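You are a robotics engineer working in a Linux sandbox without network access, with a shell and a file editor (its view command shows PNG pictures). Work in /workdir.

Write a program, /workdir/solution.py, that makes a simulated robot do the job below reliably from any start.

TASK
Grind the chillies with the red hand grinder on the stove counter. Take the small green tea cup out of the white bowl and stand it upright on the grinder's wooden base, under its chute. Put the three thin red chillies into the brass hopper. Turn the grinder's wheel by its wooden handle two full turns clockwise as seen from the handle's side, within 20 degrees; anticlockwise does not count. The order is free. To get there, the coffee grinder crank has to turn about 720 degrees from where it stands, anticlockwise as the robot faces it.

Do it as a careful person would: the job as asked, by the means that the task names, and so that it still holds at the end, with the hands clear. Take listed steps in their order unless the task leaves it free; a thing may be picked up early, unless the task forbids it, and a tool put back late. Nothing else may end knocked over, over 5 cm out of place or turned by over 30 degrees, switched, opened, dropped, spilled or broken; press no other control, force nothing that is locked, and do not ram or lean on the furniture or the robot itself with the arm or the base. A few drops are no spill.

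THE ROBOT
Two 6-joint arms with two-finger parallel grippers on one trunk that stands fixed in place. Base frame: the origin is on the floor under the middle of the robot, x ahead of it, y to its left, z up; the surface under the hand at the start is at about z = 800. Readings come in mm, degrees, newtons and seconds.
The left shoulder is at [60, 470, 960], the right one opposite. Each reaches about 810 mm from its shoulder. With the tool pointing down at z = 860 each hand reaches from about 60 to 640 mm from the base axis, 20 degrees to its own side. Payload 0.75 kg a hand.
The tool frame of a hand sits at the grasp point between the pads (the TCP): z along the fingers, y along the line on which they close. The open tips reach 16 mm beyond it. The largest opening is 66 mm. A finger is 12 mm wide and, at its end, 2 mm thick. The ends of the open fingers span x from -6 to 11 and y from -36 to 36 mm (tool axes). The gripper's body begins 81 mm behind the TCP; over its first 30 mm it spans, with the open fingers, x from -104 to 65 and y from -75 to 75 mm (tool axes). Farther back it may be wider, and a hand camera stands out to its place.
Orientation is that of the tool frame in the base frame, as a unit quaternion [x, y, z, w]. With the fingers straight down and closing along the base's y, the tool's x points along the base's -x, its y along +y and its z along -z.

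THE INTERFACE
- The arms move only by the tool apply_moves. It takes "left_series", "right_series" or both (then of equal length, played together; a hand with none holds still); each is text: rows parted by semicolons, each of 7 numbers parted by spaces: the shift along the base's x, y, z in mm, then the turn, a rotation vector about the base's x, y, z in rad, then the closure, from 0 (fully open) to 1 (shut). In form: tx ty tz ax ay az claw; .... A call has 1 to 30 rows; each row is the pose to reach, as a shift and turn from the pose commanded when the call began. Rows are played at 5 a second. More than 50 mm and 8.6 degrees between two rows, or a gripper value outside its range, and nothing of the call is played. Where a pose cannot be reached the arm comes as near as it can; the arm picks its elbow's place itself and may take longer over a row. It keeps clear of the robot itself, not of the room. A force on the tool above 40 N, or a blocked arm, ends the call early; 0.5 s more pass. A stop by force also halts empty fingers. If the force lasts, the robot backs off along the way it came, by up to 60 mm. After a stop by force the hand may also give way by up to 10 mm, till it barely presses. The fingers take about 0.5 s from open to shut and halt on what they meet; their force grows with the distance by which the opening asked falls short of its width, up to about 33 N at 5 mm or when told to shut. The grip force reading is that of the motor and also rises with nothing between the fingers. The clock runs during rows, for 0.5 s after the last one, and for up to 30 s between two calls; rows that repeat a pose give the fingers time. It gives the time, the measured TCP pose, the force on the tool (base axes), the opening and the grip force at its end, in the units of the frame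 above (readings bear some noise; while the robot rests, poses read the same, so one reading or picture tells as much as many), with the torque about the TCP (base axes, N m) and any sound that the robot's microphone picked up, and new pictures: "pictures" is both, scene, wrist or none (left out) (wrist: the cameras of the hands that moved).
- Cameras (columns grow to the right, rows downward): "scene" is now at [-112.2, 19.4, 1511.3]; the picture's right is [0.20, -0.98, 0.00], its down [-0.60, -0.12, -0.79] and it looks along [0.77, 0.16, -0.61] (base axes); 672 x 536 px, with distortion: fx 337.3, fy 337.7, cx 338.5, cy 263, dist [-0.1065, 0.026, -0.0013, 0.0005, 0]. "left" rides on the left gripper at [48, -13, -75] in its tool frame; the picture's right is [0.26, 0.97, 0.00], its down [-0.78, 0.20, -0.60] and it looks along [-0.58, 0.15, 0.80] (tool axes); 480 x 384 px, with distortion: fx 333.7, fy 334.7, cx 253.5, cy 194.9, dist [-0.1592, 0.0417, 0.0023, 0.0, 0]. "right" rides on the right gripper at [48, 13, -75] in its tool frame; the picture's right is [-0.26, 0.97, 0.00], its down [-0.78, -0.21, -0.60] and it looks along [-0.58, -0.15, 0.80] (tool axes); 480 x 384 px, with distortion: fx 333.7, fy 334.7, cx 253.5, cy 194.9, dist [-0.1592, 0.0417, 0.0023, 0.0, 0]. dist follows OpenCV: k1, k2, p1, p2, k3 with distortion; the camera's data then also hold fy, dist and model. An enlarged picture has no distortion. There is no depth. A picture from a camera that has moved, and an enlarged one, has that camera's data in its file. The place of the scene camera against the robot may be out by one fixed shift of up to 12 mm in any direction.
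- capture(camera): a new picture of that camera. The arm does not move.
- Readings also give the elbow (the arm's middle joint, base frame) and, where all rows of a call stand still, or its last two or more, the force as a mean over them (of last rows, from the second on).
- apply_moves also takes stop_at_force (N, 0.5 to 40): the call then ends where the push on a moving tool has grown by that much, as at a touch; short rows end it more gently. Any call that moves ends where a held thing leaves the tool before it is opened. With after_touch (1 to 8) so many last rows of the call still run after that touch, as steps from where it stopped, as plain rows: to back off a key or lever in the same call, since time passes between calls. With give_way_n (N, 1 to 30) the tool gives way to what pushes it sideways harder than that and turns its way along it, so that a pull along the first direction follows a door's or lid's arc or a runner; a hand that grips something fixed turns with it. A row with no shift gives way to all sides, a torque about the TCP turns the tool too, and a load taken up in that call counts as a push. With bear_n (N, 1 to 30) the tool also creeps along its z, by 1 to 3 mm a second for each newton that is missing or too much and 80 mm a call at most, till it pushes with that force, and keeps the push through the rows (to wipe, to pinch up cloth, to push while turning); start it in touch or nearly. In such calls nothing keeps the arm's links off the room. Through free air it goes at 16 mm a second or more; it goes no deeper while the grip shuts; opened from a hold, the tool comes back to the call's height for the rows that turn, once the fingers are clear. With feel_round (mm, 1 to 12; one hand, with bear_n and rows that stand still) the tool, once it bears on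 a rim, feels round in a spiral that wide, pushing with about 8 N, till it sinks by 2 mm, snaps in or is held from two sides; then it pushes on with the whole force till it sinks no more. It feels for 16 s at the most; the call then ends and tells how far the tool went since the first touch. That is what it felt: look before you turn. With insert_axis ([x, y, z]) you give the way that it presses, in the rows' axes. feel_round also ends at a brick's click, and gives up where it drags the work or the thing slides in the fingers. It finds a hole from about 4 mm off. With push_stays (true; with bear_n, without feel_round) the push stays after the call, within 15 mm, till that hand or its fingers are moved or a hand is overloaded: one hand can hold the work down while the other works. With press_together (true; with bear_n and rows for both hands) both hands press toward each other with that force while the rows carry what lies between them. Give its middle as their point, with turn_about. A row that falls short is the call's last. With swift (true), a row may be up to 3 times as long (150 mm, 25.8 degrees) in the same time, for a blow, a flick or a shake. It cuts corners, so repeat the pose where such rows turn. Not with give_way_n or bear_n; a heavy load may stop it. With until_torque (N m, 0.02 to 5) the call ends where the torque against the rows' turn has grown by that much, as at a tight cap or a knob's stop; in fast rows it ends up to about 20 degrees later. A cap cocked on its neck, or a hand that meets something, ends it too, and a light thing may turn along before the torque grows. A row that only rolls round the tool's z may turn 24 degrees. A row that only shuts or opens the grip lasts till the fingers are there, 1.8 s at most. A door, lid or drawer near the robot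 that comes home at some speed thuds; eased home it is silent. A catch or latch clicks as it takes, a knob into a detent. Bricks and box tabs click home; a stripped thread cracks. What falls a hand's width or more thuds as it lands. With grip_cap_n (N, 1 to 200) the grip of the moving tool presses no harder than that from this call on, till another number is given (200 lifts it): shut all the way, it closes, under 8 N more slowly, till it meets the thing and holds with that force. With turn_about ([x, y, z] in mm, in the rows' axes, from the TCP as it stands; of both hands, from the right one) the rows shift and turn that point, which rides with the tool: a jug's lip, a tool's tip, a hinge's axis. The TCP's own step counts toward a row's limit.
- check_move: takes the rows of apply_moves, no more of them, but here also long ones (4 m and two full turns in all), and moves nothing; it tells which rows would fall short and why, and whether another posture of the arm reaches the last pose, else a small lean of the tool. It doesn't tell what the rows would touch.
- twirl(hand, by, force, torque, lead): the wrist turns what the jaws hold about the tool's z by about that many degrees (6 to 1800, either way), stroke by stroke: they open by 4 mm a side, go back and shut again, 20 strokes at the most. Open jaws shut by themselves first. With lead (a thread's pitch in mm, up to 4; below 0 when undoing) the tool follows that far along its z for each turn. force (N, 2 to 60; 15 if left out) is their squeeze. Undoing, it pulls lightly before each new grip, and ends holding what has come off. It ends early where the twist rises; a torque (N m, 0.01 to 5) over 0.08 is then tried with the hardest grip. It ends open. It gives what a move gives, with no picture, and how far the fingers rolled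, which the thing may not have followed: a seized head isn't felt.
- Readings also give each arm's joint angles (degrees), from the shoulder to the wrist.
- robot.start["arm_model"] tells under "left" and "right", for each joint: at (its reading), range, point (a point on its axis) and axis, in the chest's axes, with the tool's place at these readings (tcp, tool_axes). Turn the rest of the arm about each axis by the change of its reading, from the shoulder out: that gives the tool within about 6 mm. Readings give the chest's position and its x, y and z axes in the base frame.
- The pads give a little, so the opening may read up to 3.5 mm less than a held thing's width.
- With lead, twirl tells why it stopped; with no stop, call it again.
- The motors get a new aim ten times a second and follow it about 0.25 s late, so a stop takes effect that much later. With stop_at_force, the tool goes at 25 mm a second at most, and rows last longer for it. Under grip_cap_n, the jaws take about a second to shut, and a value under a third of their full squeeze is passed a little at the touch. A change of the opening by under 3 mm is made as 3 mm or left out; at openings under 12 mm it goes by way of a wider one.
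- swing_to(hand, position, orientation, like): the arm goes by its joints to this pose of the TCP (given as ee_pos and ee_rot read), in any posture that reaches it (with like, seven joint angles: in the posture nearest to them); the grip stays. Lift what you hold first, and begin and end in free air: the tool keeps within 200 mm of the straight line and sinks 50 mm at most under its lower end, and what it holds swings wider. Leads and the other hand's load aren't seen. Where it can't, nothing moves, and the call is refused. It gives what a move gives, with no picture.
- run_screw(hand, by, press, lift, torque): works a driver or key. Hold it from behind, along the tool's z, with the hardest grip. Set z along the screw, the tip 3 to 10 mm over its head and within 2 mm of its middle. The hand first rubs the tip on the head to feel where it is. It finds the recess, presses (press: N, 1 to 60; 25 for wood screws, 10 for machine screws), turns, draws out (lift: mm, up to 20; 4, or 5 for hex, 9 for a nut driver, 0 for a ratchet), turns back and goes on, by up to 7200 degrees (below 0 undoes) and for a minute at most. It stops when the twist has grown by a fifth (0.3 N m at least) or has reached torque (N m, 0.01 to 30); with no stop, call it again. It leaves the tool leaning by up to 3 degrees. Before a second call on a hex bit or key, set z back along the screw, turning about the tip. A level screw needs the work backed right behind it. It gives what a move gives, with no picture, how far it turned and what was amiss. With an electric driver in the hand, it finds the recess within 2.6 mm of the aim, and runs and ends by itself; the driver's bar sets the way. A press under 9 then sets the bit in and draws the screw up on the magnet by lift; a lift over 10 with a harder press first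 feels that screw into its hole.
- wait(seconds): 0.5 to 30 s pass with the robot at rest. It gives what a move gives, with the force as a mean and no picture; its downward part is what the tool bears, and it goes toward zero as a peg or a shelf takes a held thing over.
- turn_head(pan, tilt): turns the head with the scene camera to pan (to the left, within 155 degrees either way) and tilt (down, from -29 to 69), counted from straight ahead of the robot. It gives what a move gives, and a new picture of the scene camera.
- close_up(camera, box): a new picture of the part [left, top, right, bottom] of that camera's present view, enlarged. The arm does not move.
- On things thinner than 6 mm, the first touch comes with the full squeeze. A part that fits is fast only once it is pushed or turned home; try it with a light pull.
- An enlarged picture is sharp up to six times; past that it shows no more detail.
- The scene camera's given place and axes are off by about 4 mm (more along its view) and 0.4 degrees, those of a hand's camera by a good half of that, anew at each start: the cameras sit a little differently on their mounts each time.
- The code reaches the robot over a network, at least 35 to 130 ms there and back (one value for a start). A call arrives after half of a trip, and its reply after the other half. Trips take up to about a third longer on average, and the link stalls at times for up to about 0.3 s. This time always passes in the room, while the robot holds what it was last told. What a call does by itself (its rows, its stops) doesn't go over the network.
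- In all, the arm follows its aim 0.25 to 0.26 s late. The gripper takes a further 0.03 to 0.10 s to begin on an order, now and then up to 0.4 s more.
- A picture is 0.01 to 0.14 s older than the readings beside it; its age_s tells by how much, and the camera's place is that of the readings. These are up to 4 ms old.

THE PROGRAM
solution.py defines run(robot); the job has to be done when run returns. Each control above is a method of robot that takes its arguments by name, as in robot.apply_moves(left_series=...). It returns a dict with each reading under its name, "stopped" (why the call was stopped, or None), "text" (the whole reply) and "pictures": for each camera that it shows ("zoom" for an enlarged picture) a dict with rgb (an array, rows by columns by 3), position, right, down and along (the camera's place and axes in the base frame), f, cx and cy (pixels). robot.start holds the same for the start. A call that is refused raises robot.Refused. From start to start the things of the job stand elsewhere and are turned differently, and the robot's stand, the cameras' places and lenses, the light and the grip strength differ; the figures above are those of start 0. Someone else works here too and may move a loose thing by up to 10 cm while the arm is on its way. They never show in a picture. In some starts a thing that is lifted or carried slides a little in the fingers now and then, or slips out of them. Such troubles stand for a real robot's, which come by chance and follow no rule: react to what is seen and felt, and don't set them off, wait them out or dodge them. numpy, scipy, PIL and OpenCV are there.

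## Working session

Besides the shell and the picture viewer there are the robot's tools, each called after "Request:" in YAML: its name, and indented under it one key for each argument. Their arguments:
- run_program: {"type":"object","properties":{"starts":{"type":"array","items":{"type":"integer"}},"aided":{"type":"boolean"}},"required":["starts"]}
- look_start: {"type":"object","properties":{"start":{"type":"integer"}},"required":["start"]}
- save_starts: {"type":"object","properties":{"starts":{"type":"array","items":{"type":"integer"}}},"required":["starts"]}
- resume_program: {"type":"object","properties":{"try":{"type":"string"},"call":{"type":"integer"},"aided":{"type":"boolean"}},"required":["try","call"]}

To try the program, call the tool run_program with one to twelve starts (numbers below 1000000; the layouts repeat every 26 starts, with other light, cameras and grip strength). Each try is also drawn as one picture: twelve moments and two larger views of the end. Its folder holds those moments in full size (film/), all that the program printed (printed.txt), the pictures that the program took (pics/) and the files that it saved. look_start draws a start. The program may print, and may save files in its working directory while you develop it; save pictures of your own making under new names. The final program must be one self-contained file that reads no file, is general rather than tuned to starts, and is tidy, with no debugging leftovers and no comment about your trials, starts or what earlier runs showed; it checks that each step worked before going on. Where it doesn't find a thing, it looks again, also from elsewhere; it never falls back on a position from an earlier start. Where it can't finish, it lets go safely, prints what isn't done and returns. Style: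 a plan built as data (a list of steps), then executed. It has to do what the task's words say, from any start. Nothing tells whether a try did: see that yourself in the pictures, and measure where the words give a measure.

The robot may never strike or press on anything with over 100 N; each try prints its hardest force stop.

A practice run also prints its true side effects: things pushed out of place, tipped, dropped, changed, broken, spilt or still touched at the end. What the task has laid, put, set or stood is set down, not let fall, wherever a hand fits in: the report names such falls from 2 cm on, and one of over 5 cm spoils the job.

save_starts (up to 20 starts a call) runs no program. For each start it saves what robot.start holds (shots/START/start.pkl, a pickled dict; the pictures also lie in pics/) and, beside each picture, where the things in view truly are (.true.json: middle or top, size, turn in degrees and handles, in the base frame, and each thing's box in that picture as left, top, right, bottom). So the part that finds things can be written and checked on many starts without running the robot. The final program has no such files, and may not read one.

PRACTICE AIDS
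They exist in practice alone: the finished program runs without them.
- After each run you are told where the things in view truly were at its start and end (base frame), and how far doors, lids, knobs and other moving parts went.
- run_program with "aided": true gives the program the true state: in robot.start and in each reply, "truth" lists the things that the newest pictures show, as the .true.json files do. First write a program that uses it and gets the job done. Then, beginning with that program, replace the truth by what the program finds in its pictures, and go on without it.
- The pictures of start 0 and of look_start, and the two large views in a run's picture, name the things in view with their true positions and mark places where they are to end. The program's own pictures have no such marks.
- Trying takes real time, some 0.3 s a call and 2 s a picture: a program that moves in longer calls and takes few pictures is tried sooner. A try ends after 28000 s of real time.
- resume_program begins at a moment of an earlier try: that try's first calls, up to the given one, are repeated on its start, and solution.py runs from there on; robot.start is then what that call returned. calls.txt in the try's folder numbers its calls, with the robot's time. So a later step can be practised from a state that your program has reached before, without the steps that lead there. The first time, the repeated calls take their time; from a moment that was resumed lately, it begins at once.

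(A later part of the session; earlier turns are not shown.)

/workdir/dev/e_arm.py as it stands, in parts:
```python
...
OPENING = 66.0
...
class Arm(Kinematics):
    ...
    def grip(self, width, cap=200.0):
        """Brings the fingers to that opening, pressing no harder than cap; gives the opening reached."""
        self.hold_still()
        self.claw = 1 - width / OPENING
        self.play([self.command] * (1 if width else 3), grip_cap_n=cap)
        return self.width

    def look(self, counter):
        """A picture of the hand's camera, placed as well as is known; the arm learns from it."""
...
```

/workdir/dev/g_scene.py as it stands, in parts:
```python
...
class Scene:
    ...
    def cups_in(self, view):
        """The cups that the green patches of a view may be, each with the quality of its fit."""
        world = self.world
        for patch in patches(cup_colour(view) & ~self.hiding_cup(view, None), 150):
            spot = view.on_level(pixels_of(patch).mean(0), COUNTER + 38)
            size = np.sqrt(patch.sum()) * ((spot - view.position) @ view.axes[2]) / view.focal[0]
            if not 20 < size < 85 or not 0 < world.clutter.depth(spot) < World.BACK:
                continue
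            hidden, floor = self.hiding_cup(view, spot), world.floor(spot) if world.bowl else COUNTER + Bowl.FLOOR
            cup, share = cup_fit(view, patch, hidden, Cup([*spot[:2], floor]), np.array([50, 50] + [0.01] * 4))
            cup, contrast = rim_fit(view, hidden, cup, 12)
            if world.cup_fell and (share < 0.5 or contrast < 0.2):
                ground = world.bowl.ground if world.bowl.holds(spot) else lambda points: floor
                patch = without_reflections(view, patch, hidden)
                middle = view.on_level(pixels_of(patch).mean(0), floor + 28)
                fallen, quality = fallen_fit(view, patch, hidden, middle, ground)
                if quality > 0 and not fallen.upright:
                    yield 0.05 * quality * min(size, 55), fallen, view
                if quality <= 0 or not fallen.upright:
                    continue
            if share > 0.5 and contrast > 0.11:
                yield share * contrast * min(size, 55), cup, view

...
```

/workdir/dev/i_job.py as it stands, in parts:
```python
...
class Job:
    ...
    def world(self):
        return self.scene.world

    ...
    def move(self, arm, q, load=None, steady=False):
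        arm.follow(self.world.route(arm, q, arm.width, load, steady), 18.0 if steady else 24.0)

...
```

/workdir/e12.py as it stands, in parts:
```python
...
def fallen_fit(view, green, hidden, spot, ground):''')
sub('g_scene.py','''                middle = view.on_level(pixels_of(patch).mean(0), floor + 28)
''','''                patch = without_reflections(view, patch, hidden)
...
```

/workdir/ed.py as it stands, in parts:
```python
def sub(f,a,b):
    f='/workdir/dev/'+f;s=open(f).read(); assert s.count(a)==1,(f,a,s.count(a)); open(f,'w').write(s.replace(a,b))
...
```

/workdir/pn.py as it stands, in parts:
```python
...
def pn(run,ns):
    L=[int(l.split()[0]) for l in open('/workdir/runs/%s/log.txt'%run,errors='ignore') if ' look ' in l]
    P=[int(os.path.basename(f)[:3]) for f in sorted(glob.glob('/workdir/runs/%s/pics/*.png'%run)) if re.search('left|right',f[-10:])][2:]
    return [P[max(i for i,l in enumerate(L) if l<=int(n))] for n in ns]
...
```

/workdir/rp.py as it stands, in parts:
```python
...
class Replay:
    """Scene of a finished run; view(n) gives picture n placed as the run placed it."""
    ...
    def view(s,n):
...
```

```bash
cd /workdir && sed -n 1,300p dev/i_job.py
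```

```text
# ---------------------------------------------------------------- the job

class Hold:
    """A thing between an arm's fingers: its grasp, balls that cover it, and the step that leaves it somewhere."""

    def __init__(self, take, load, widths, leave):
        self.arm, self.way, self.onward = take.arm, take.way, take.onward
        self.load, self.widths, self.leave = load, widths, leave
        self.troubles = 0

    @property
    def there(self):
        return self.widths[0] < self.arm.width < self.widths[1]

    @property
    def given_up(self):
        return self.troubles > 2

    def check(self):
        if not self.there:
            raise Trouble("the fingers hold nothing")


class Job:
    """The steps of the job, and the checks that tell whether they have worked."""

    CHILLIES, TURN, MOST_SLIDES = 3, 720.0, 3
    ASIDE = [(-5, 30, 50, 0, 100, 0), (0, -75, 150, 0, 75, 0)]

    def __init__(self, robot):
        self.arms = [Arm(robot, hand) for hand in HANDS]
        self.scene = Scene(robot, self.arms)
        self.held = self.goal = self.home = self.last_seen = None
        self.fed = self.misses = self.vain_searches = self.slides = 0
        self.slips, self.doubt, self.untouched = [], 180, False

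    @property
    def world(self):
        return self.scene.world

    # -- moving about

    def move(self, arm, q, load=None, steady=False):
        arm.follow(self.world.route(arm, q, arm.width, load, steady), 18.0 if steady else 24.0)

    def withdraw(self, arm, distance):
        arm.go(arm.tcp - distance * arm.tool[:, 2])

    def park(self, but=None):
        for arm in self.arms:
            if arm is not but and np.abs(arm.q - arm.rest).max() > 4:
                self.move(arm, arm.rest)

    def parked(self):
        return all(np.abs(arm.q - arm.rest).max() <= 4 for arm in self.arms)

    def calibrate(self, arm):
        """An arm that is new to the job learns its errors over the bare counter; tells whether it did so now."""
        world, before = self.world, len(arm.looked)
        spots = free_spots(world, 55)
        order = norm(spots - world.grinder.origin) + 2 * np.abs(norm(spots - arm.shoulder) - 500)
        spots = spread_out(spots[order.argsort()], 7)
        while len(arm.sightings) < 3 and len(arm.looked) < len(spots):
            self.park(but=arm)
            tilts = [(0, 20, 40), (25, 35)][len(arm.looked) % 2]
            cost, q = vantage(world, arm, ring(spots[len(arm.looked)], 40, 6), tilts)
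            self.move(arm, q if cost < NEVER / 2 else arm.rest)
            arm.look(self.scene.counter)
        if not arm.sightings:
            raise Trouble(f"the {arm.hand} hand's camera does not find the counter", 4)
        return len(arm.looked) > before

    def look_at(self, spots, tilts=(0, 20, 40)):
        """A picture of these spots from one of the hands' cameras."""
        while True:
            options = [(*vantage(self.world, arm, spots, tilts), arm) for arm in self.arms]
            cost, q, arm = min(options, key=lambda option: option[0] + 2 * (not option[2].sightings))
            if cost > NEVER / 2:
                raise Trouble("no hand can look there")
            if not self.calibrate(arm):
                self.park(but=arm)
                self.move(arm, q)
                return arm.look(self.scene.counter)

    def prepare(self, planner, limit=np.inf):
        """A plan for arms whose errors are known. If it costs more than limit, the grinder is first slid elsewhere."""
        plan = planner(self.world, True)
        while plan.cost < NEVER / 2 and any([self.calibrate(arm) for arm in plan.arms]):
            plan = planner(self.world, True)
        target = plan.cost > limit and self.slides < self.MOST_SLIDES and plan_room(self.world, planner, plan.cost)
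        if target:
            self.home, self.slides = self.home or self.world.grinder, self.slides + 1
            self.drag_grinder(target)
            return self.prepare(planner, NEVER / 2)
        if plan.cost > NEVER / 2:
            raise Trouble("no hand gets there", 3)
        return plan

    def reach(self, arm, q, width):
        """Brings the open hand close to a thing."""
        self.untouched = False
        self.park(but=arm)
        if abs(arm.width - width) > 3:
            arm.grip(width)
        self.move(arm, q)
        self.expect_grinder()

    def expect_grinder(self):
        if self.scene.check_grinder():
            raise Trouble("the grinder has been moved")

    # -- mishaps

    def recover(self):
        """After a mishap, opens a hand that carries nothing and draws it back."""
        for arm in self.arms:
            try:
                if self.held and self.held.arm is arm:
                    self.held.troubles += 1
                    if self.held.there:
                        continue
                    self.slips.append(arm.tcp)
                    self.held, self.last_seen = None, arm.tcp
                    arm.go(arm.tcp - 25 * arm.tool[:, 2] + 15 * UP)
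                if arm.claw == 1:
                    arm.relax()
                    arm.grip(min(OPENING, max(arm.width + 26, 32)))
                if self.surveyed() and self.world.clearance(arm, arm.q, arm.width) < 8:
                    self.withdraw(arm, 45)
            except Trouble as trouble:
                print(f"While drawing back: {trouble}.")

    def let_go(self):
        """Sets down what a hand still carries: on a free spot, or else on whatever lies beneath it."""
        held = self.held
        try:
            held.troubles = np.inf
            held.leave()
        except Trouble:
            self.recover()
        if self.held:
            arm, self.held = held.arm, None
            path = np.array([arm.nearest(arm.tcp - down * UP, arm.tool, arm.q) for down in range(0, 400, 3)])
            free = self.world.clearance(arm, path, arm.width, load=held.load) > -1
            try:
                arm.follow(path[:max(free.argmin(), 1)], 4.0, stop_at_force=20.0)
            except Trouble as trouble:
                print(f"While setting it down: {trouble}.")
            self.recover()

    # -- looking

    def survey(self):
        """Finds the grinder, moves an arm that hides the counter around it aside, and maps the counter."""
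        grinder = self.scene.face_grinder()
        view = self.scene.wide
        pixels = view.project(np.vstack([ring(grinder.origin + z * UP, r, 24)
                                         for z, r in ((0, 130), (0, 250), (0, 330), (160, 90), (270, 60))])[None])
        for arm in self.arms:
            poses = [arm.rest, *np.array(self.ASIDE, float)]
            hides = [view.sample(ball_shadow(view, *body_balls(arm, q)), pixels).mean() for q in poses]
            if min(hides) < hides[0] - 0.06:
                arm.rest = poses[np.argmin(hides)]
                arm.follow([arm.rest])
        self.scene.whole()
        self.scene.survey(grinder)

    def surveyed(self):
        return self.world is not None and self.world.clutter is not None

    def search(self, found, find):
        """Looks over the counter with the scene camera, then with the hands' cameras; tells whether it found something.

        The hands look where the thing was last seen and into the hidden parts, and everywhere once that was in vain."""
        world, scene = self.world, self.scene
        self.park()
        scene.check_grinder()
        find(scene.tiles())
        x, y = grid(*[np.arange(-480, 481, 16)] * 2)
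        spots = world.grinder.origin + np.c_[x, y, 0 * x]
        spots[:, 2] = [world.floor(spot) for spot in spots]
        depth = world.clutter.depth(spots)
        spots = spots[(world.distance(spots + 8 * UP, ("counter", "cup")) > 3) & (depth > 10) & (depth < 400)]
        start = world.grinder.origin if self.last_seen is None else self.last_seen
        spots = spots[scene.out_of_sight(scene.wide, spots) | (norm((spots - start)[:, :2]) < 60)
                      | (self.vain_searches > 0)]
        for _ in range(8):
            if found() or not len(spots):
                break
            near = norm(spots[:, None] - spots) < 70
            group = near[(near.sum(1) - 0.15 * norm((spots - start)[:, :2])).argmax()]
            try:
                view = self.look_at(spots[group][::1 + group.sum() // 16])
                find([view])
                group |= ~scene.out_of_sight(view, spots) & (norm(spots - view.position) < 420)
            except Trouble:
                self.recover()
            spots = spots[~group]
        self.vain_searches = 0 if found() else self.vain_searches + 1
        return bool(found())

    def look_over(self):
        """Looks whether the grinder and the cup are where they should be, and whether a chilli is left over."""
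        world, scene = self.world, self.scene
        self.park()
        scene.check_grinder()
        views, stood = scene.tiles(), self.cup_stands()
        scene.find_chillies(views)
        if stood and not (scene.find_cup(views) and self.cup_stands()):
            if not scene.find_cup([self.look_at(world.cup_goal().hoops(4))]):
                world.cup, world.cup_fell = None, True
        self.untouched = True

    def looked_over(self):
        return self.untouched

    # -- the cup

    def find_cup(self):
        if not self.search(self.cup_found, self.scene.find_cup):
            raise Trouble("the cup is nowhere to be seen", 4)

    def cup_found(self):
        return self.world.cup is not None

    def stand_cup(self):
        if self.held is None:
            self.take_cup()
        if self.held:
            self.leave_cup()

    def take_cup(self):
        world, scene = self.world, self.scene
        if not self.cup_found():
            return self.find_cup()
        if not world.cup.upright:
            scene.find_cup([self.look_at(world.cup.hoops(4))])
        if world.cup.lying:
            return self.right_cup()
        take = self.prepare(lambda supposed, thorough: plan_cup(supposed, thorough, self.misses), NEVER / 2)
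        arm, planned = take.arm, world.cup
        self.last_seen, self.misses = planned.foot, self.misses + 1
        self.reach(arm, take.q[0], OPENING)
        for place in take.places[2:4]:
            view = arm.look(scene.counter)
            if not scene.find_cup([view]) and not scene.glimpse_cup(view):
                world.cup = None
                raise Trouble("the cup is no longer there")
            shift = world.cup.top - planned.top
            if norm(shift) > 20 or world.cup.axis @ planned.axis < 0.97:
                raise Trouble("the cup has been moved")
            arm.go(place + shift, take.tool, 6.0, within=1.0)
        cup, world.cup, world.cup_fell = world.cup, None, True
        if not 50 < arm.grip(0, 18) < 63:
            arm.grip(OPENING)
            self.withdraw(arm, 60)
            raise Trouble("the fingers did not close on the cup")
        self.held = Hold(take, cup_load(cup, arm.tcp, arm.tool), (48, 63), self.leave_cup)
        arm.go(take.places[4] + shift, take.tool, 8.0)
        self.held.check()
        self.misses = 0

    def right_cup(self):
        """Tips a cup that has fallen on its side back on its foot."""
        world = self.world
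        stroke = self.prepare(lambda supposed, _: plan_righting(supposed, self.misses))
        self.reach(stroke.arm, stroke.q[0], 14.0)
        self.last_seen, self.misses, world.cup = world.cup.middle, self.misses + 1, None
        stroke.arm.look(self.scene.counter)
        stroke.arm.go(stroke.places[1], stroke.tool, 6.0, within=2.0)
        for place in stroke.places[2:]:
            stroke.arm.go(place, stroke.tool, 4.0)

    def leave_cup(self):
        """Stands the cup in the hand under the chute, or on the counter if it has to be taken again from there."""
        world, held = self.world, self.held
        arm, goals = held.arm, [held.onward or world.cup_goal()]
        if held.given_up:
            goals += cup_beds(world, 10)
        leave = cheapest(cup_leave(world, arm, held.way, goal) for goal in goals)
        if leave.cost > NEVER / 2:
            raise Trouble("the hand cannot stand the cup there")
        self.move(arm, leave.q[5], held.load, steady=True)
        held.check()
        self.expect_grinder()
        arm.look(self.scene.counter)
        arm.go(leave.places[4], leave.tool, 8.0, within=2.0)
        arm.go(leave.places[3] - 2 * UP, leave.tool, 2.5)
        self.held, self.last_seen = None, leave.onward.foot
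        world.cup, world.cup_fell = leave.onward, False
        arm.grip(OPENING)
        arm.go(leave.places[0], leave.tool, 6.0)
        if not self.scene.find_cup([arm.look(self.scene.counter)]):
            world.cup, world.cup_fell = None, True

    def cup_stands(self):
        cup = self.world.cup
        return cup is not None and cup.upright and norm(cup.foot - self.world.cup_goal().foot) < 16
```

```bash
cd /workdir && sed -n 301,600p dev/i_job.py; cat dev/zdebug.py
```

```text
    # -- the chillies

    def feed_chilli(self):
        if self.held is None:
            self.take_chilli() if self.world.chillies else self.find_chilli()
        if self.held:
            self.leave_chilli()

    def find_chilli(self):
        """Searches for a chilli. One that slipped right above the hopper and lies nowhere around has fallen into it."""
        world = self.world
        if self.search(lambda: world.chillies, self.scene.find_chillies):
            return
        column = world.grinder.world(Grinder.COLUMN)
        others = [place for place in self.slips if norm((place - column)[:2]) > 110 or place[2] < COUNTER + 230]
        if len(others) == len(self.slips):
            raise Trouble("no more chillies are to be seen", 7)
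        self.fed, self.slips = self.fed + len(self.slips) - len(others), others

    def next_chilli(self):
        """The chilli to take next; one that was seen only in part is looked at first."""
        world = self.world
        chilli = min(world.chillies, key=lambda c: (c.put_off, not c.whole, -world.grinder.distance(c.middle)))
        chilli.put_off += 1
        if chilli.whole:
            return chilli
        world.chillies.remove(chilli)
        self.scene.find_chillies([self.look_at(ring(chilli.middle, 35, 8))])
        near = [c for c in world.chillies if norm(c.middle - chilli.middle) < 45]
        if not near:
            raise Trouble("what looked like a chilli is none")
        near[0].put_off = chilli.put_off
        return near[0]

    def take_chilli(self):
        world, scene = self.world, self.scene
        planned, misses = self.next_chilli(), self.misses
        take = self.prepare(lambda supposed, thorough: plan_chilli(supposed, thorough, planned, misses),
                            NEVER / 2 if planned.put_off > 1 else np.inf)
        arm, (tilt, roll, hold, width) = take.arm, take.way
        self.last_seen, self.misses = planned.middle, misses + 1
        self.reach(arm, take.q[0], OPENING if world.clearance(arm, take.q[0], OPENING) > 12 else width)
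        shift = self.find_again(planned, arm.look(scene.counter), either_way=misses > 0)
        arm.grip(width)
        arm.go(take.places[1] + shift, take.tool, 10.0, within=2.5)
        self.touch_down(arm, take.places[2] + shift, take.tool, misses)
        sink = (width - 17) / 2 * abs(take.tool[2, 1])
        if sink > 1:
            arm.grip(17)
            self.touch_down(arm, take.places[2] + shift - sink * UP, take.tool, misses)
        if not 2.5 < arm.grip(0, 10) < 14:
            raise Trouble("the fingers did not close on the chilli")
        world.chillies.remove(planned)
        self.held = Hold(take, chilli_load(tilt, roll, hold), (2.5, 14), self.leave_chilli)
        arm.go(arm.tcp - 40 * take.tool[:, 2] + 8 * UP, take.tool, 8.0)
        self.held.check()
        self.misses = 0

    def find_again(self, chilli, view, either_way):
        """How far from its expected place a chilli lies in a view from close by."""
        for seen in sorted(self.scene.chillies_in(view, pieces=True), key=lambda c: norm(c.middle - chilli.middle))[:1]:
            shift, facing = seen.middle - chilli.middle, seen.way @ chilli.way
            if not seen.whole and norm(shift) < 30:
                shift = shift - chilli.way * (shift @ chilli.way)
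            if norm(shift) < 18 and (abs(facing) if either_way or not seen.whole else facing) > 0.96:
                return shift
        self.world.chillies.remove(chilli)
        self.scene.find_chillies([view])
        raise Trouble("the chilli does not lie as expected")

    @staticmethod
    def touch_down(arm, place, tool, misses):
        """Brings the finger tips to the counter, where they are to stay without pressing on it."""
        depths = (2, 4) if misses else (2,)
        arm.go(place - UP, tool, 4.0)
        for depth in depths:
            if arm.force[2] < 13:
                arm.settle(place - depth * UP, tool, 2.5, tries=1)
        arm.go(np.r_[place[:2], max(arm.tcp[2], place[2] - depths[-1]) + 0.7], tool, 1.0)

    def leave_chilli(self):
        held = self.held
        if held.given_up:
            self.lay_chilli(chilli_beds(self.world, 5))
        elif held.onward:
            self.lay_chilli([held.onward])
        else:
            self.drop_chilli()

    def lay_chilli(self, beds):
        """Lays the chilli in the hand on the counter, to be taken again from there."""
        held = self.held
        arm, ways = held.arm, [chilli_leave(self.world, held.arm, held.way, bed) for bed in beds]
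        if not ways or cheapest(ways).cost > NEVER / 2:
            raise Trouble("the hand cannot lay the chilli down")
        leave = cheapest(ways)
        self.move(arm, leave.q[0], held.load)
        held.check()
        arm.look(self.scene.counter)
        arm.go(leave.places[-1] + 2 * UP, leave.tool, 6.0)
        self.held = None
        self.world.chillies.append(leave.onward)
        arm.grip(26)
        arm.go(leave.places[0], leave.tool)

    def drop_chilli(self):
        """Lays the chilli in the hand into the hopper."""
        held = self.held
        arm, drop = held.arm, Hopper(self.world, held.arm).drop(held.load)
        if drop.cost > NEVER / 2:
            raise Trouble("the hopper is out of reach")
        self.move(arm, drop.q[0], held.load)
        held.check()
        self.expect_grinder()
        arm.look(self.scene.counter)
        arm.go(drop.places[1], drop.tool, 8.0, within=2.5)
        held.check()
        try:
            arm.go(drop.places[2], drop.tool, 5.0, within=3.0, tries=1)
        except Trouble:
            if norm(arm.tcp - drop.places[2]) > 40:
                raise
        self.held, self.fed = None, self.fed + 1
        arm.grip(20)
        arm.go(drop.places[0], drop.tool, 8.0)

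    def chillies_fed(self):
        return self.fed >= self.CHILLIES and not any(chilli.whole for chilli in self.world.chillies)

    # -- the wheel

    def read_wheel(self):
        """Measures the wheel's angle, near the one that it should have; tells whether that worked."""
        grinder = self.world.grinder
        around = np.arange(0, 360, 45) if grinder.angle is None else grinder.angle + np.arange(-40, 41, 20)
        view = self.scene.zoom(grinder.world(Grinder.HUB), 170)
        for looks_left in (3, 2, 1, 0):
            angle = crank_angle(view, arm_shadow(view, self.arms), grinder, self.doubt)
            if angle is not None:
                grinder.angle, self.doubt = angle, 30
                return True
            if looks_left:
                view = self.look_at(grinder.world(grinder.crank(around, Grinder.GRIP)), (0, 20, 40, 60))
        return False

    def find_handle(self):
        if self.world.grinder.angle is None and not self.read_wheel():
            raise Trouble("the wheel's handle is not to be seen")
        self.goal, self.doubt = self.world.grinder.angle + self.TURN, 30

    def handle_found(self):
        return self.goal is not None

    def turn_wheel(self):
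        if not self.handle_found():
            self.find_handle()
        self.scene.check_grinder()
        self.read_wheel()
        if self.wheel_turned():
            return
        strokes = self.prepare(lambda supposed, _: Strokes(supposed, self.goal), 125)
        for stroke in strokes.run:
            self.stroke(strokes, *stroke)
        self.park()
        self.read_wheel()

    def stroke(self, strokes, arm, flip, way, first, last):
        """Takes the handle at one angle, leads it to another and lets go."""
        angles = np.linspace(first, last, 2 + int(abs(last - first) / 4))
        tcps, tools = strokes.pose(way, angles)
        path = arm.solve(tcps, tools, flip)[0]
        self.reach(arm, arm.solve(tcps[0] - Strokes.BACK * tools[0, :, 2], tools[0], flip)[0], Strokes.OPENING)
        self.doubt = 60
        arm.go(tcps[0], tools[0], 8.0, within=1.5)
        if not 17 < arm.grip(0, 12) < 28:
            raise Trouble("the fingers did not close on the handle")
        try:
            for part in np.array_split(path[1:], 1 + len(path) // 18):
                arm.follow(part, 10.0)
                if not 17 < arm.width < 28:
                    raise Trouble("the handle slipped out of the fingers")
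        except Trouble:
            last = angles[norm(tcps - arm.tcp).argmin()]
            raise
        finally:
            self.world.grinder.angle = last
        self.doubt = 30
        arm.grip(Strokes.OPENING)
        self.withdraw(arm, Strokes.BACK)

    def wheel_turned(self):
        return self.goal is not None and self.doubt <= 30 and -10 < self.world.grinder.angle - self.goal < 14

    # -- the grinder's place

    def drag_grinder(self, target):
        """Takes the grinder by its column and slides it along the counter."""
        drag = self.prepare(lambda supposed, _: plan_drag(supposed, target, self.misses))
        arm, start, self.misses = drag.arm, self.world.grinder, self.misses + 1
        self.reach(arm, drag.q[0], OPENING)
        arm.look(self.scene.counter)
        arm.go(drag.places[-1], drag.tool, 6.0, within=2.0)
        if not 35 < arm.grip(0) < 50:
            raise Trouble("the fingers did not close on the grinder's column")
        tcp, tool = arm.pose(arm.q)
        try:
            arm.go(target.world(start.local(drag.places[-1])), target.axes @ start.axes.T @ drag.tool, 4.0)
        finally:
            self.world.place_grinder(start.moved(arm.tcp - tcp, wrap(bearing(arm.tool[:, 1]) - bearing(tool[:, 1]))))
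        self.misses = 0
        arm.relax()
        arm.grip(OPENING)
        self.withdraw(arm, 80)
        self.park()
        if not self.scene.check_grinder(anew=True):
            raise Trouble("the grinder is not seen well enough")

    def put_back(self):
        self.drag_grinder(self.home)

    def grinder_back(self):
        home, grinder = self.home, self.world.grinder
        return home is None or (norm(grinder.origin - home.origin) < 30 and abs(wrap(grinder.yaw - home.yaw)) < 20)


# ---------------------------------------------------------------- the plan

# Each step: what it is for, the action, the check that it has worked, and how many tries it may take.
SURVEY = ("survey the counter", Job.survey, Job.surveyed, 3)
FEED = ("put the chillies into the hopper", Job.feed_chilli, Job.chillies_fed, 20)
STAND = ("stand the cup under the chute", Job.stand_cup, Job.cup_stands, 12)
TURN = ("turn the wheel twice", Job.turn_wheel, Job.wheel_turned, 7)
PUT_BACK = ("put the grinder back", Job.put_back, Job.grinder_back, 4)
LOOK_OVER = ("look the work over", Job.look_over, Job.looked_over, 2)
PARK = ("draw the hands back", Job.park, Job.parked, 3)

PLAN = [
    SURVEY,
    ("find the wheel's handle", Job.find_handle, Job.handle_found, 2),
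    ("find the cup", Job.find_cup, Job.cup_found, 6),
    FEED,
    STAND,
    LOOK_OVER,
    FEED,
    STAND,
    TURN,
    PUT_BACK,
    LOOK_OVER,
    STAND,
    PARK,
]


def carry_out(job, name, action, check, tries):
    """Repeats a step's action until its check holds or its tries are used up."""
    while tries > 0 and not (job.held is None and check(job)):
        try:
            action(job)
            tries -= 1
        except Trouble as trouble:
            print(f"While trying to {name}: {trouble}.")
            tries -= trouble.weight
            job.recover()
    if job.held:
        job.let_go()


def run(robot):
    job = Job(robot)
    for step in PLAN:
        carry_out(job, *step)
        if not job.surveyed():
            print("Not done: the grinder was not found, so nothing was touched.")
            return
    for name, _, check, _ in (FEED, STAND, TURN, PUT_BACK, PARK):
        print(("Done: " if check(job) else "Not done: ") + name + ".")


# DEBUG
import time as _time, pickle as _pickle, traceback as _tb
np.set_printoptions(precision=1, suppress=True, linewidth=200)
_log = open("log.txt", "w")
_state = {"n": 0, "t": 0, "truth": {}}
def L(*a):
    print("%3d %5.0f" % (_state["n"], _state["t"]), *a, file=_log, flush=True)
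class _Robot:
    def __init__(s, r):
        s.r = r; s.start = r.start; s.Refused = r.Refused
    def __getattr__(s, name):
        def call(**k):
            r = getattr(s.r, name)(**k); _state["n"] += 1; _state["t"] = r.get("t", _state["t"])
            if _state["n"] > 900: raise RuntimeError("too many calls")
            if r.get("stopped"): L("STOP", name, r["text"][:300].replace("\n", " | "))
            if "sound" in r.get("text", ""): L("SOUND", [l for l in r["text"].split("\n") if "sound" in l])
            for h in HANDS:
                if h + "_series" in k and norm(np.array(r[h + "_force"])) > 28: L("FORCE", h, r[h + "_force"])
            if name == "capture" and k["camera"] != "scene": _state["pic"] = _state["n"]
            return r
        return call
def _wrap(cls, name, show):
    f = getattr(cls, name)
    def g(self, *a, **k):
        t = _time.time(); r = f(self, *a, **k)
        L(name, show(self, r, *a), "(%.0fs)" % (_time.time() - t) if _time.time() - t > 4 else ""); return r
    setattr(cls, name, g)
_views = []
def _look(s, v, *a):
    _views.append((_state["n"], s.hand, s.q, s.width, s.errors, s.nudge, v.position, v.axes))
    return "%s sightings %d err %s nudge %s" % (s.hand, len(s.sightings), s.errors[:9], s.nudge)
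_wrap(Arm, "look", _look)
_wrap(Arm, "grip", lambda s, r, *a: (s.hand, a, r))
_wrap(Arm, "settle", lambda s, r, tcp, *a: "at %s off %s f %s" % (tcp, s.tcp - tcp, s.force))
_wrap(World, "route", lambda s, r, *a: len(r))
_wrap(Scene, "find_cup", lambda s, r, *a: "%s %s %s" % (r, s.world.cup and s.world.cup.foot, "" if not s.world.cup or s.world.cup.axis[2] > 0.999 else np.int32(100 * s.world.cup.axis)))
_wrap(Scene, "find_chillies", lambda s, r, *a: ["%s %d %s" % (c.middle[:2], bearing(c.way), c.whole) for c in s.world.chillies])
_wrap(Scene, "survey", lambda s, r, *a: "%s %.1f angle %s lift %.1f jars %s bowl %s" % (s.world.grinder.origin, s.world.grinder.yaw, s.world.grinder.angle, s.lift, np.int32(s.world.jars).tolist(), s.world.bowl and s.world.bowl.centre))
def _show(s, r, *a):
    if isinstance(r, Strokes):
        return "%.0f %s" % (r.cost, " ".join("%s%d:%d/%d" % (k[0].hand[0], k[4], r.skew[k[2]], r.offset[k[2]]) for k in r.run))
    o = r.onward
    return "%s %.1f way %s z %s at %s onward %s" % (r.arm.hand, r.cost, [int(v) for v in r.way], np.int32(100 * r.tool[:, 2]), np.int32(r.places[min(3, len(r.places) - 1)]), o.middle if isinstance(o, Chilli) else (o.foot, o.axis) if isinstance(o, Cup) else (o.origin, round(o.yaw)) if isinstance(o, Grinder) else o)
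_wrap(Job, "prepare", _show)
_wrap(Job, "read_wheel", lambda s, r, *a: "%s %s" % (r, s.world.grinder.angle))
_wrap(Scene, "fit_near", lambda s, r, *a: "%.2f %s %.1f" % (r[0], r[1].origin, r[1].yaw))
_wrap(Job, "stroke", lambda s, r, st, arm, flip, way, a, b: "%s %d %.0f-%.0f" % (arm.hand, flip, a, b))
_init = Trouble.__init__
def _trouble(s, m, *a, **k):
    L("TROUBLE", m, "<", " < ".join(f.name for f in _tb.extract_stack()[::-1][1:7] if f.name != "g")); _init(s, m, *a, **k)
Trouble.__init__ = _trouble
_run, _jinit = run, Job.__init__
def _ji(s, r):
    _jinit(s, r); _state["job"] = s
Job.__init__ = _ji
def run(robot):
    try:
        _run(_Robot(robot))
    except Exception:
        L(_tb.format_exc()); print("CRASH", _tb.format_exc().strip().split("\n")[-1])
    finally:
        j = _state["job"]; w = j.world; L("END")
        _pickle.dump(dict(views=_views, start=robot.start, lift=j.scene.lift, grinder=w and (*w.grinder.origin[:2], w.grinder.yaw), height=w and w.clutter and w.clutter.height, counter=w and (j.scene.counter.corner, j.scene.counter.rgb, j.scene.counter.known)), open("data.pkl", "wb"))
```

```bash
cd /workdir && cat t34.py rp.py lf.sh; sh lf.sh 019_start21 100 215 170 | grep -v "FORCE\|settle" | head -90
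```

```text
exec(open('rp.py').read())
for run,ns in (('018_start4',(60,75,80,93,105,116,128,133,148,160)),('015_start50',(95,129,130,137,144,163,167,169,174,180,202)),('017_start7',(74,79,85))):
  R=Replay(run,bowl=(646,-187));R.W.cup_fell=True
  for n in ns:
    f=list(R.S.cups_in(R.view(n)));print(run,n,*[('%.1f'%q,c.middle,np.int32(100*c.axis).tolist()) for q,c,_ in f])
import os;os.environ["OMP_NUM_THREADS"]="1"
exec(open('/workdir/dev/load.py').read())
import re
def pic(f):
    d=json.load(open(f[:-4]+'.json'));d['rgb']=cv2.imread(f)[...,::-1];return d
class Replay:
    """Scene of a finished run; view(n) gives picture n placed as the run placed it."""
    def __init__(s,run,bowl=None):
        s.dir='/workdir/runs/'+run;D=s.D=pickle.load(open(s.dir+'/data.pkl','rb'));st=D['start']
        s.arms=[FA(h,st) for h in HANDS];log=open(s.dir+'/log.txt',errors='ignore').read()
        m=re.search(r'survey \[(.*?)\] (\S+) angle.*bowl (.*)',log);o=np.array(m.group(1).split(),float)
        g=Grinder(*o[:2],float(m.group(2)),0.0)
        C=Clutter.__new__(Clutter);C.corner=D['counter'][0];C.inward=np.array([1.,0]);C.edge=np.array([200.,0]);C.build(D['height']>0,D['height']>240)
        S=s.S=Scene.__new__(Scene);S.arms=s.arms;S.world=s.W=World(g,C,s.arms)
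        b=re.match(r'\[(.*?)\]',m.group(3));s.W.bowl=Bowl(np.array(b.group(1).split(),float)) if b else bowl and Bowl(bowl)
        s.hand=[int(os.path.basename(f)[:3]) for f in sorted(glob.glob(s.dir+'/pics/*.png')) if re.search('left|right',f[-10:])][2:]
    def view(s,n):
        f=glob.glob(s.dir+'/pics/%03d_*.png'%n)[0]
        for a in s.arms: a.q=a.rest
        if n in s.hand:
            _,h,q,w,e,nu,p,ax=s.D['views'][s.hand.index(n)];a=s.arms[HANDS.index(h)];a.q,a.width,a.errors,a.nudge=q,w,e,nu
            v=View(pic(f),a);v.position,v.axes=p,ax
        else:
            v=View(pic(f));v.position=v.position+s.D['lift']*UP
        return v
def sheet(ims,c=4,f='m0.png'):
    ims=[cv2.resize(i,(360,288),interpolation=cv2.INTER_AREA) for i in ims]
    while len(ims)%c: ims.append(0*ims[0])
    cv2.imwrite('/workdir/'+f,np.vstack([np.hstack(ims[i:i+c]) for i in range(0,len(ims),c)]))
grep -a -v "look \|route\|fit_near" /workdir/runs/$1/log.txt | sed 's/ < carry_out.*//; s/  */ /g; s/np.float64//; s/the force on the tool passed its limit//; s/(the readings are.*measured one//; s/the \(right\|left\) arm was stopped: //' | grep -av " STOP \|grip ('[a-z]*', (*([2-6]" | cut -c1-${4:-170} | sed -n ${2:-1},${3:-200}p
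```

```bash
cd /workdir && sh lf.sh 019_start21 1 300 150 | grep -v "FORCE\|settle" | head -120; ls runs/019_start21/pics | wc -l
```

```text
 10 1 find_cup True [670.5 -84.9 814. ] (9s)
 10 1 find_chillies ['[464.1 213.4] 30 True', '[ 546.9 -334.7] -83 True'] 
 10 1 survey [509.8 81.3 800. ] -90.3 angle -1.0118495533242822 lift -10.4 jars [[722, 208, 1027], [810, -550, 1045], [706, -492, 1045]] bowl [667.2 -
 18 33 prepare right 17.1 way [49, 0, 35] z [ 64 38 -65] at [667 -86 855] onward None (51s)
 21 41 find_cup True [664.5 -86.5 814. ] 
 27 48 find_cup False [664.5 -86.5 814. ] 
 33 55 grip ('right', (0, 18), 55.4) (4s)
 37 66 DROPPED
 37 66 TROUBLE dropped on purpose < _leave < stand_cup
 47 73 find_cup True [668.1 -51.2 833.2] [ 64 -60 47] (5s)
 50 81 find_cup True [678.1 -78. 868.3] [ 40 29 -86] 
 50 81 TROUBLE no hand gets there < prepare < right_cup < take_cup < stand_cup
 55 87 find_cup True [699. -94. 832.6] [-29 81 49] 
 55 87 prepare right 9.9 way [] z [ 81 29 -49] at [ 695 -114 879] onward None 
 56 89 grip ('right', (14.0,), 14.3) 
 79 116 find_cup True [691.7 -90.3 814. ] 
 79 116 prepare right 21.6 way [55, 180, 39] z [ 80 15 -57] at [684 -91 854] onward None 
 83 127 find_cup True [695.3 -88.3 814. ] 
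 89 135 find_cup True [695.4 -87.7 814. ] 
 95 142 grip ('right', (0, 18), 55.9) 
 97 147 TROUBLE stopped in row 7 (right hand):  at 40 N  < play < follow < _leave < stand_cup
101 158 DROPPED
101 158 TROUBLE dropped on purpose < _leave < stand_cup
111 166 find_cup True [668.7 -78.2 828.1] [-80 -9 58] 
114 173 find_cup True [689.5 -76.6 833.5] [-94 -12 30] 
114 173 prepare right 12.2 way [] z [ 70 40 -57] at [690 -79 879] onward None 
115 175 grip ('right', (14.0,), 14.1) 
131 198 find_cup False None 
133 206 find_cup False None 
137 210 find_cup False None 
139 214 find_cup False None 
143 219 find_cup False None 
154 247 find_cup False None 
156 252 find_cup False None 
156 252 TROUBLE the cup is nowhere to be seen < find_cup < take_cup < stand_cup
165 263 find_cup False None 
169 273 find_cup False None 
174 278 find_cup True [688.5 -76.9 814. ] 
182 286 find_chillies ['[464.1 213.4] 30 True', '[426.5 -79.2] 79 True', '[ 546.9 -334.7] -83 True'] 
182 286 prepare right 29.1 way [52, 0, 43] z [ 67 40 -61] at [685 -78 863] onward None (31s)
186 323 find_cup True [695.8 -68.4 819.4] [-29 -22 93] 
186 323 TROUBLE the cup has been moved < take_cup < stand_cup
188 330 find_cup True [694.9 -65.8 820.6] [-27 -30 91] 
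188 330 prepare right 32.1 way [28, 0, 43] z [ 58 52 -61] at [680 -81 866] onward (array([ 389.8, -188.7, 800. ]), array([0., 0., 1.])) (32s)
191 365 find_cup True [696.9 -67.6 819.7] [-31 -23 92] 
197 371 find_cup True [715.2 -53.2 829.2] [-68 -53 48] 
197 371 TROUBLE the cup has been moved < take_cup < stand_cup
201 379 find_cup True [684.3 -78.1 814. ] 
201 379 prepare right 13.4 way [52, 180, 39] z [ 71 32 -61] at [677 -81 855] onward None 
205 393 find_cup True [680.6 -79.2 814. ] 
208 397 find_cup True [689.3 -72.7 814. ] 
210 402 grip ('right', (0, 18), 54.3) (4s)
220 423 find_cup True [472.6 86.7 818. ] 
221 430 END
208
```

```bash
cd /workdir && cat pn.py sheet.py; python3 pn.py 019_start21:133,137,174,186,188,191,197,201,205,208,220
```

```text
# pn.py run n1,n2 -> pic numbers of the hand looks logged at those call numbers
import sys,glob,re,os
def pn(run,ns):
    L=[int(l.split()[0]) for l in open('/workdir/runs/%s/log.txt'%run,errors='ignore') if ' look ' in l]
    P=[int(os.path.basename(f)[:3]) for f in sorted(glob.glob('/workdir/runs/%s/pics/*.png'%run)) if re.search('left|right',f[-10:])][2:]
    return [P[max(i for i,l in enumerate(L) if l<=int(n))] for n in ns]
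if __name__=='__main__':
    os.system('python3 sheet.py '+' '.join('%s:%s'%(a.split(':')[0],','.join(map(str,pn(a.split(':')[0],a.split(':')[1].split(','))))) for a in sys.argv[1:]))
import sys,cv2,numpy as np,glob
ims=[]
for a in sys.argv[1:]:
    run,ns=a.split(':')
    for n in ns.split(','):
        f=sorted(glob.glob('/workdir/runs/*%s/pics/%03d_*.png'%(run,int(n))))[-1];im=cv2.resize(cv2.imread(f),(360,288),interpolation=cv2.INTER_AREA)
        cv2.putText(im,n,(4,18),0,.6,(0,255,0),2);ims.append(im)
c=min(len(ims),4 if len(ims)>6 or len(ims)==4 else 3)
while len(ims)%c: ims.append(0*ims[0])
cv2.imwrite('/workdir/m0.png',np.vstack([np.hstack(ims[i:i+c]) for i in range(0,len(ims),c)]))
```

View /workdir/m0.png

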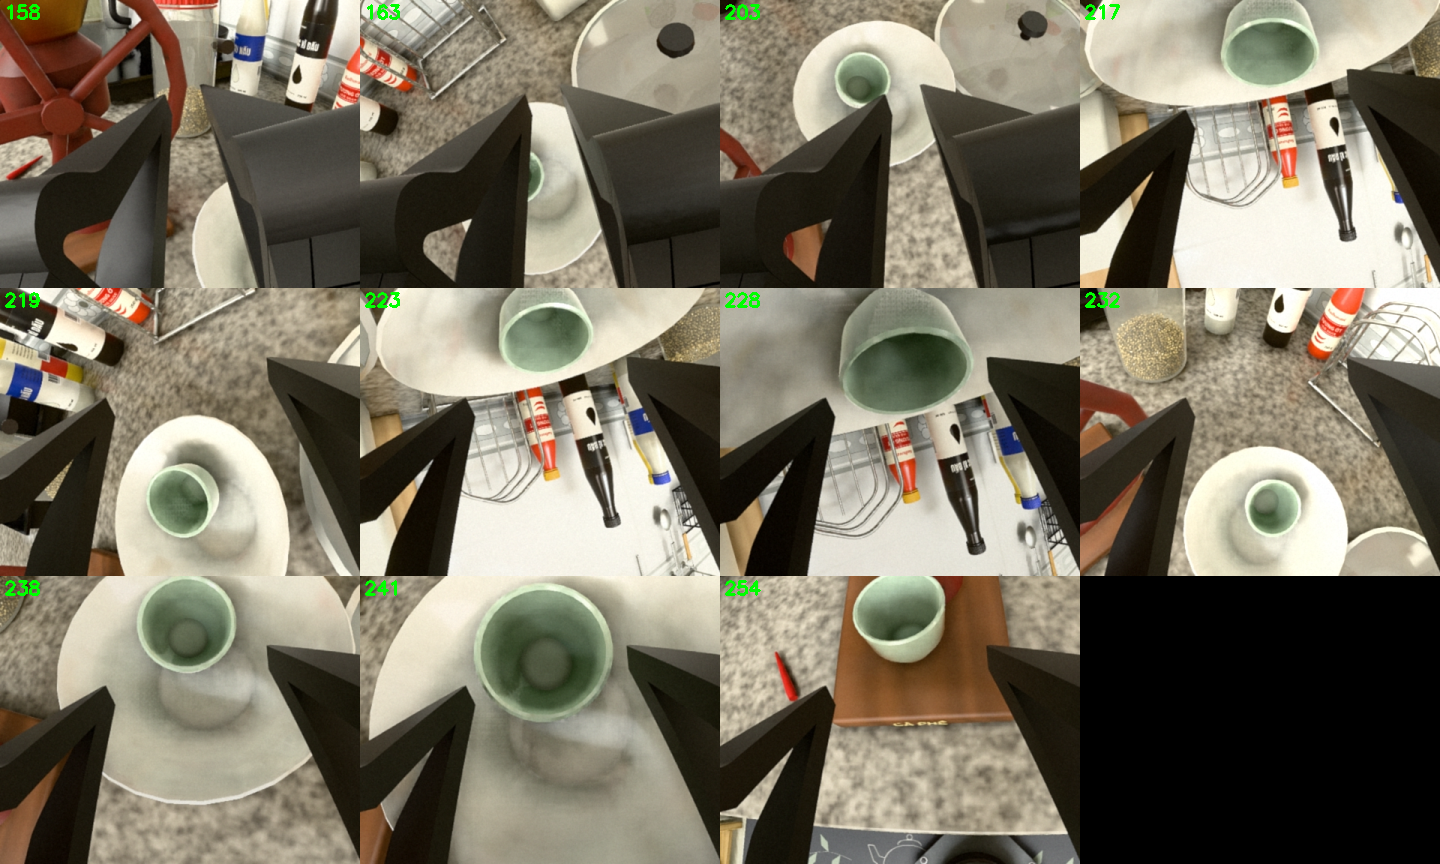

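```bash
cd /workdir && cat ed.py && python3 - <<'E'
exec(open('ed.py').read())
sub('g_scene.py','''            if world.cup_fell and (share < 0.5 or contrast < 0.2):
''','''            least = 0.11
            if world.cup_fell:
''')
sub('g_scene.py','''                    yield 0.05 * quality * min(size, 55), fallen, view
                if quality <= 0 or not fallen.upright:
                    continue
            if share > 0.5 and contrast > 0.11:
''','''                    yield 0.05 * quality * min(size, 55), fallen, view
                    continue
                least = least if quality > 0 else 0.2
            if share > 0.5 and contrast > least:
''')
sub('i_job.py','''                self.move(arm, q)
                return arm.look(self.scene.counter)
''','''                self.move(arm, q)
                if arm.width < OPENING - 3:
                    arm.grip(OPENING)
                return arm.look(self.scene.counter)
''')
E
cat > t36.py <<'E'
exec(open('rp.py').read())
import time
from pn import pn
for run,calls in (('019_start21',(21,27,83,89,174,186,188,191,197,201,205,208,220)),):
  R=Replay(run);R.W.cup_fell=True
  for c,n in zip(calls,pn(run,calls)):
    t=time.time();f=list(R.S.cups_in(R.view(n)));print(run,c,n,*[('%.1f'%q,c.foot,np.int32(100*c.axis).tolist()) for q,c,_ in f],'%.1fs'%(time.time()-t))
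E
python3 t36.py; for r in 019_start4 019_start0; do grep -a "find_cup" runs/$r/log.txt | sed 's/  */ /g' | tr '\n' ';' | cut -c1-1500; echo; done
```

```text
def sub(f,a,b):
    f='/workdir/dev/'+f;s=open(f).read(); assert s.count(a)==1,(f,a,s.count(a)); open(f,'w').write(s.replace(a,b))
def between(f,a,b,new):
    f='/workdir/dev/'+f;s=open(f).read(); i=s.index(a); j=s.index(b,i) if b else len(s); open(f,'w').write(s[:i]+new+s[j:])
019_start21 21 26 ('7.7', array([664.5, -86.5, 814. ]), [0, 0, 99]) 0.3s
019_start21 27 33 0.3s
019_start21 83 101 ('13.2', array([695.3, -88.3, 814. ]), [0, 0, 99]) 0.3s
019_start21 89 108 ('12.9', array([695.4, -87.7, 814. ]), [0, 0, 99]) 0.3s
019_start21 174 203 ('10.0', array([693.8, -70.7, 821.2]), [-27, -17, 94]) 0.3s
019_start21 186 217 ('4.1', array([693.2, -69. , 819.8]), [-26, -23, 93]) 0.4s
019_start21 188 219 ('9.4', array([696.3, -68.2, 821.6]), [-32, -24, 91]) 0.3s
019_start21 191 223 ('3.9', array([694.4, -69.4, 820.3]), [-29, -21, 93]) 0.4s
019_start21 197 228 0.0s
019_start21 201 232 ('8.1', array([697. , -90.4, 822.5]), [-32, 29, 89]) 0.3s
019_start21 205 238 ('10.6', array([693.5, -69.6, 819.8]), [-27, -21, 93]) 0.3s
019_start21 208 241 ('12.3', array([689.3, -72.7, 814. ]), [0, 0, 99]) 0.3s
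019_start21 220 254 ('10.8', array([472.6,  86.7, 818. ]), [0, 0, 99]) 0.3s
 10 1 find_cup True [ 673.7 -122.2 814. ] (8s); 21 43 find_cup True [ 685.1 -120.3 814. ] ; 24 47 find_cup True [ 687.3 -121.6 814. ] ; 44 73 find_cup True [ 686.4 -140.6 814. ] ; 47 82 find_cup True [ 694.1 -139.9 814. ] ; 53 90 find_cup True [ 694.9 -139.6 814. ] ; 73 119 find_cup True [ 684.8 -116.1 835.1] [-45 -81 35] ; 75 127 find_cup True [ 690.5 -117.3 833.8] [-49 -79 34] ; 92 152 find_cup True [ 693.7 -112.7 814. ] ; 97 165 find_cup True [ 696.3 -110.2 814. ] ;102 172 find_cup True [ 697.2 -109.3 814. ] ;122 200 find_cup True [ 708.9 -116.3 835.4] [-78 -50 34] (5s);124 208 find_cup True [ 712.7 -115.8 836.7] [-80 -50 32] ;142 234 find_cup True [ 695. -116.6 814. ] ;146 246 find_cup True [ 697.5 -116. 814. ] ;151 252 find_cup True [ 698.2 -115.1 814. ] ;167 282 find_cup True [460.9 43.5 818. ] ;175 289 find_cup True [461.1 42.8 818. ] ;

 10 1 find_cup True [ 623.2 -101.5 814. ] (9s); 21 39 find_cup True [ 623. -104.7 814. ] ; 27 46 find_cup True [ 625.8 -105.8 814. ] ; 47 71 find_cup True [617.8 -98.8 814. ] ; 50 79 find_cup True [ 615.9 -101.2 814. ] ; 56 85 find_cup True [ 619.2 -100.3 814. ] ; 75 113 find_cup False None ; 78 120 find_cup True [639. -67.4 835.8] [ 8 -94 32] ; 80 124 find_cup True [638.7 -68. 835.3] [ 9 -94 31] ; 98 152 find_cup True [623.2 -85.5 814. ] ;102 162 find_cup True [622.7 -85.6 814. ] ;108 170 find_cup True [624.3 -84.3 814. ] ;128 198 find_cup True [ 627.8 -127.8 827.7] [-78 -5 61] (5s);130 204 find_cup True [ 639.9 -128.1 831.9] [-92 -5 37] ;147 227 find_cup True [ 636.5 -114.9 814. ] ;151 238 find_cup True [ 637.3 -115.3 814. ] ;157 245 find_cup True [ 640.1 -109.7 814. ] ;172 272 find_cup True [510.7 96.3 818. ] ;181 280 find_cup True [510.4 95.6 818. ] ;
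```

```bash
cd /workdir && cat > t37.py <<'E'
exec(open('rp.py').read())
from pn import pn
_f=fallen_fit
def fallen_fit(*a):
    r=_f(*a);print('   ff q %.2f'%r[1],r[0].foot,np.int32(100*r[0].axis));return r
for run,calls in (('019_start21',(197,201,208)),('019_start4',(21,24,44,47,53,97,102,146,151,167)),('019_start0',(21,27,50,56,102,108,151,157,172))):
  R=Replay(run);R.W.cup_fell=True
  for c,n in zip(calls,pn(run,calls)):
    f=list(R.S.cups_in(R.view(n)));print(run,c,n,*[('%.1f'%q,c.foot,np.int32(100*c.axis).tolist()) for q,c,_ in f])
E
python3 t37.py
```

```text
019_start21 197 228
   ff q 3.16 [697.  -90.4 822.5] [-32  29  89]
019_start21 201 232 ('8.1', array([697. , -90.4, 822.5]), [-32, 29, 89])
   ff q 3.33 [691.  -69.8 818.9] [-17 -20  96]
019_start21 208 241 ('12.3', array([689.3, -72.7, 814. ]), [0, 0, 99])
   ff q 0.95 [ 715.3 -107.   843.5] [-91 -39   8]
019_start4 21 26 ('2.5', array([ 715.3, -107. ,  843.5]), [-91, -39, 8])
   ff q 0.00 [ 682.1 -121.1  815.7] [ 0  0 99]
019_start4 24 29
   ff q 0.00 [ 682.1 -121.1  815.7] [ 0  0 99]
019_start4 44 29
   ff q 0.40 [ 715.7 -120.8  847.1] [-81 -57   5]
019_start4 47 57 ('1.1', array([ 715.7, -120.8,  847.1]), [-81, -57, 5])
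   ff q 0.74 [ 714.9 -121.5  844.6] [-84 -53   4]
019_start4 53 64 ('2.0', array([ 714.9, -121.5,  844.6]), [-84, -53, 4])
   ff q 2.18 [ 691.3 -112.5  820.7] [ 4  0 99]
019_start4 97 118 ('14.4', array([ 696.3, -110.2,  814. ]), [0, 0, 99])
   ff q 2.18 [ 692.2 -112.5  820.1] [ 9  4 99]
019_start4 102 123 ('14.2', array([ 697.2, -109.3,  814. ]), [0, 0, 99])
   ff q 2.07 [ 691.9 -116.3  820.2] [ 5  0 99]
019_start4 146 173 ('13.9', array([ 697.5, -116. ,  814. ]), [0, 0, 99])
   ff q 2.11 [ 693.  -116.1  819.8] [10  1 99]
019_start4 151 179 ('13.7', array([ 698.2, -115.1,  814. ]), [0, 0, 99])
   ff q 3.96 [463.5  41.9 819.2] [-6  2 99]
019_start4 167 196 ('11.5', array([460.9,  43.5, 818. ]), [0, 0, 99])
   ff q 0.82 [655.7 -86.5 837. ] [-93 -33  10]
019_start0 21 27 ('2.0', array([655.7, -86.5, 837. ]), [-93, -33, 10])
   ff q 0.69 [646.6 -65.4 845.6] [-51 -85  -3]
019_start0 27 34 ('1.7', array([646.6, -65.4, 845.6]), [-51, -85, -3])
   ff q 1.03 [634.7 -66.2 838. ] [-42 -89  12]
019_start0 50 62 ('2.6', array([634.7, -66.2, 838. ]), [-42, -89, 12])
   ff q 0.20 [650.5 -67.7 852.6] [-67 -70 -18]
019_start0 56 68 ('0.5', array([650.5, -67.7, 852.6]), [-67, -70, -18])
   ff q 1.94 [622.4 -87.8 815.2] [ 1  3 99]
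019_start0 102 125 ('12.7', array([622.7, -85.6, 814. ]), [0, 0, 99])
   ff q 2.54 [622.7 -86.2 814.5] [ 3  3 99]
019_start0 108 131 ('11.5', array([624.3, -84.3, 814. ]), [0, 0, 99])
   ff q 1.64 [ 632.3 -114.   817.2] [ 6 -1 99]
019_start0 151 180 ('14.0', array([ 637.3, -115.3,  814. ]), [0, 0, 99])
   ff q 0.71 [ 633.3 -100.9  820.5] [ 33 -24  91]
019_start0 157 186 ('1.9', array([ 633.3, -100.9,  820.5]), [33, -24, 91])
   ff q 0.00 [527.6  89.5 871.8] [-34  32 -87]
019_start0 172 203 ('12.7', array([510.7,  96.3, 818. ]), [0, 0, 99])
```

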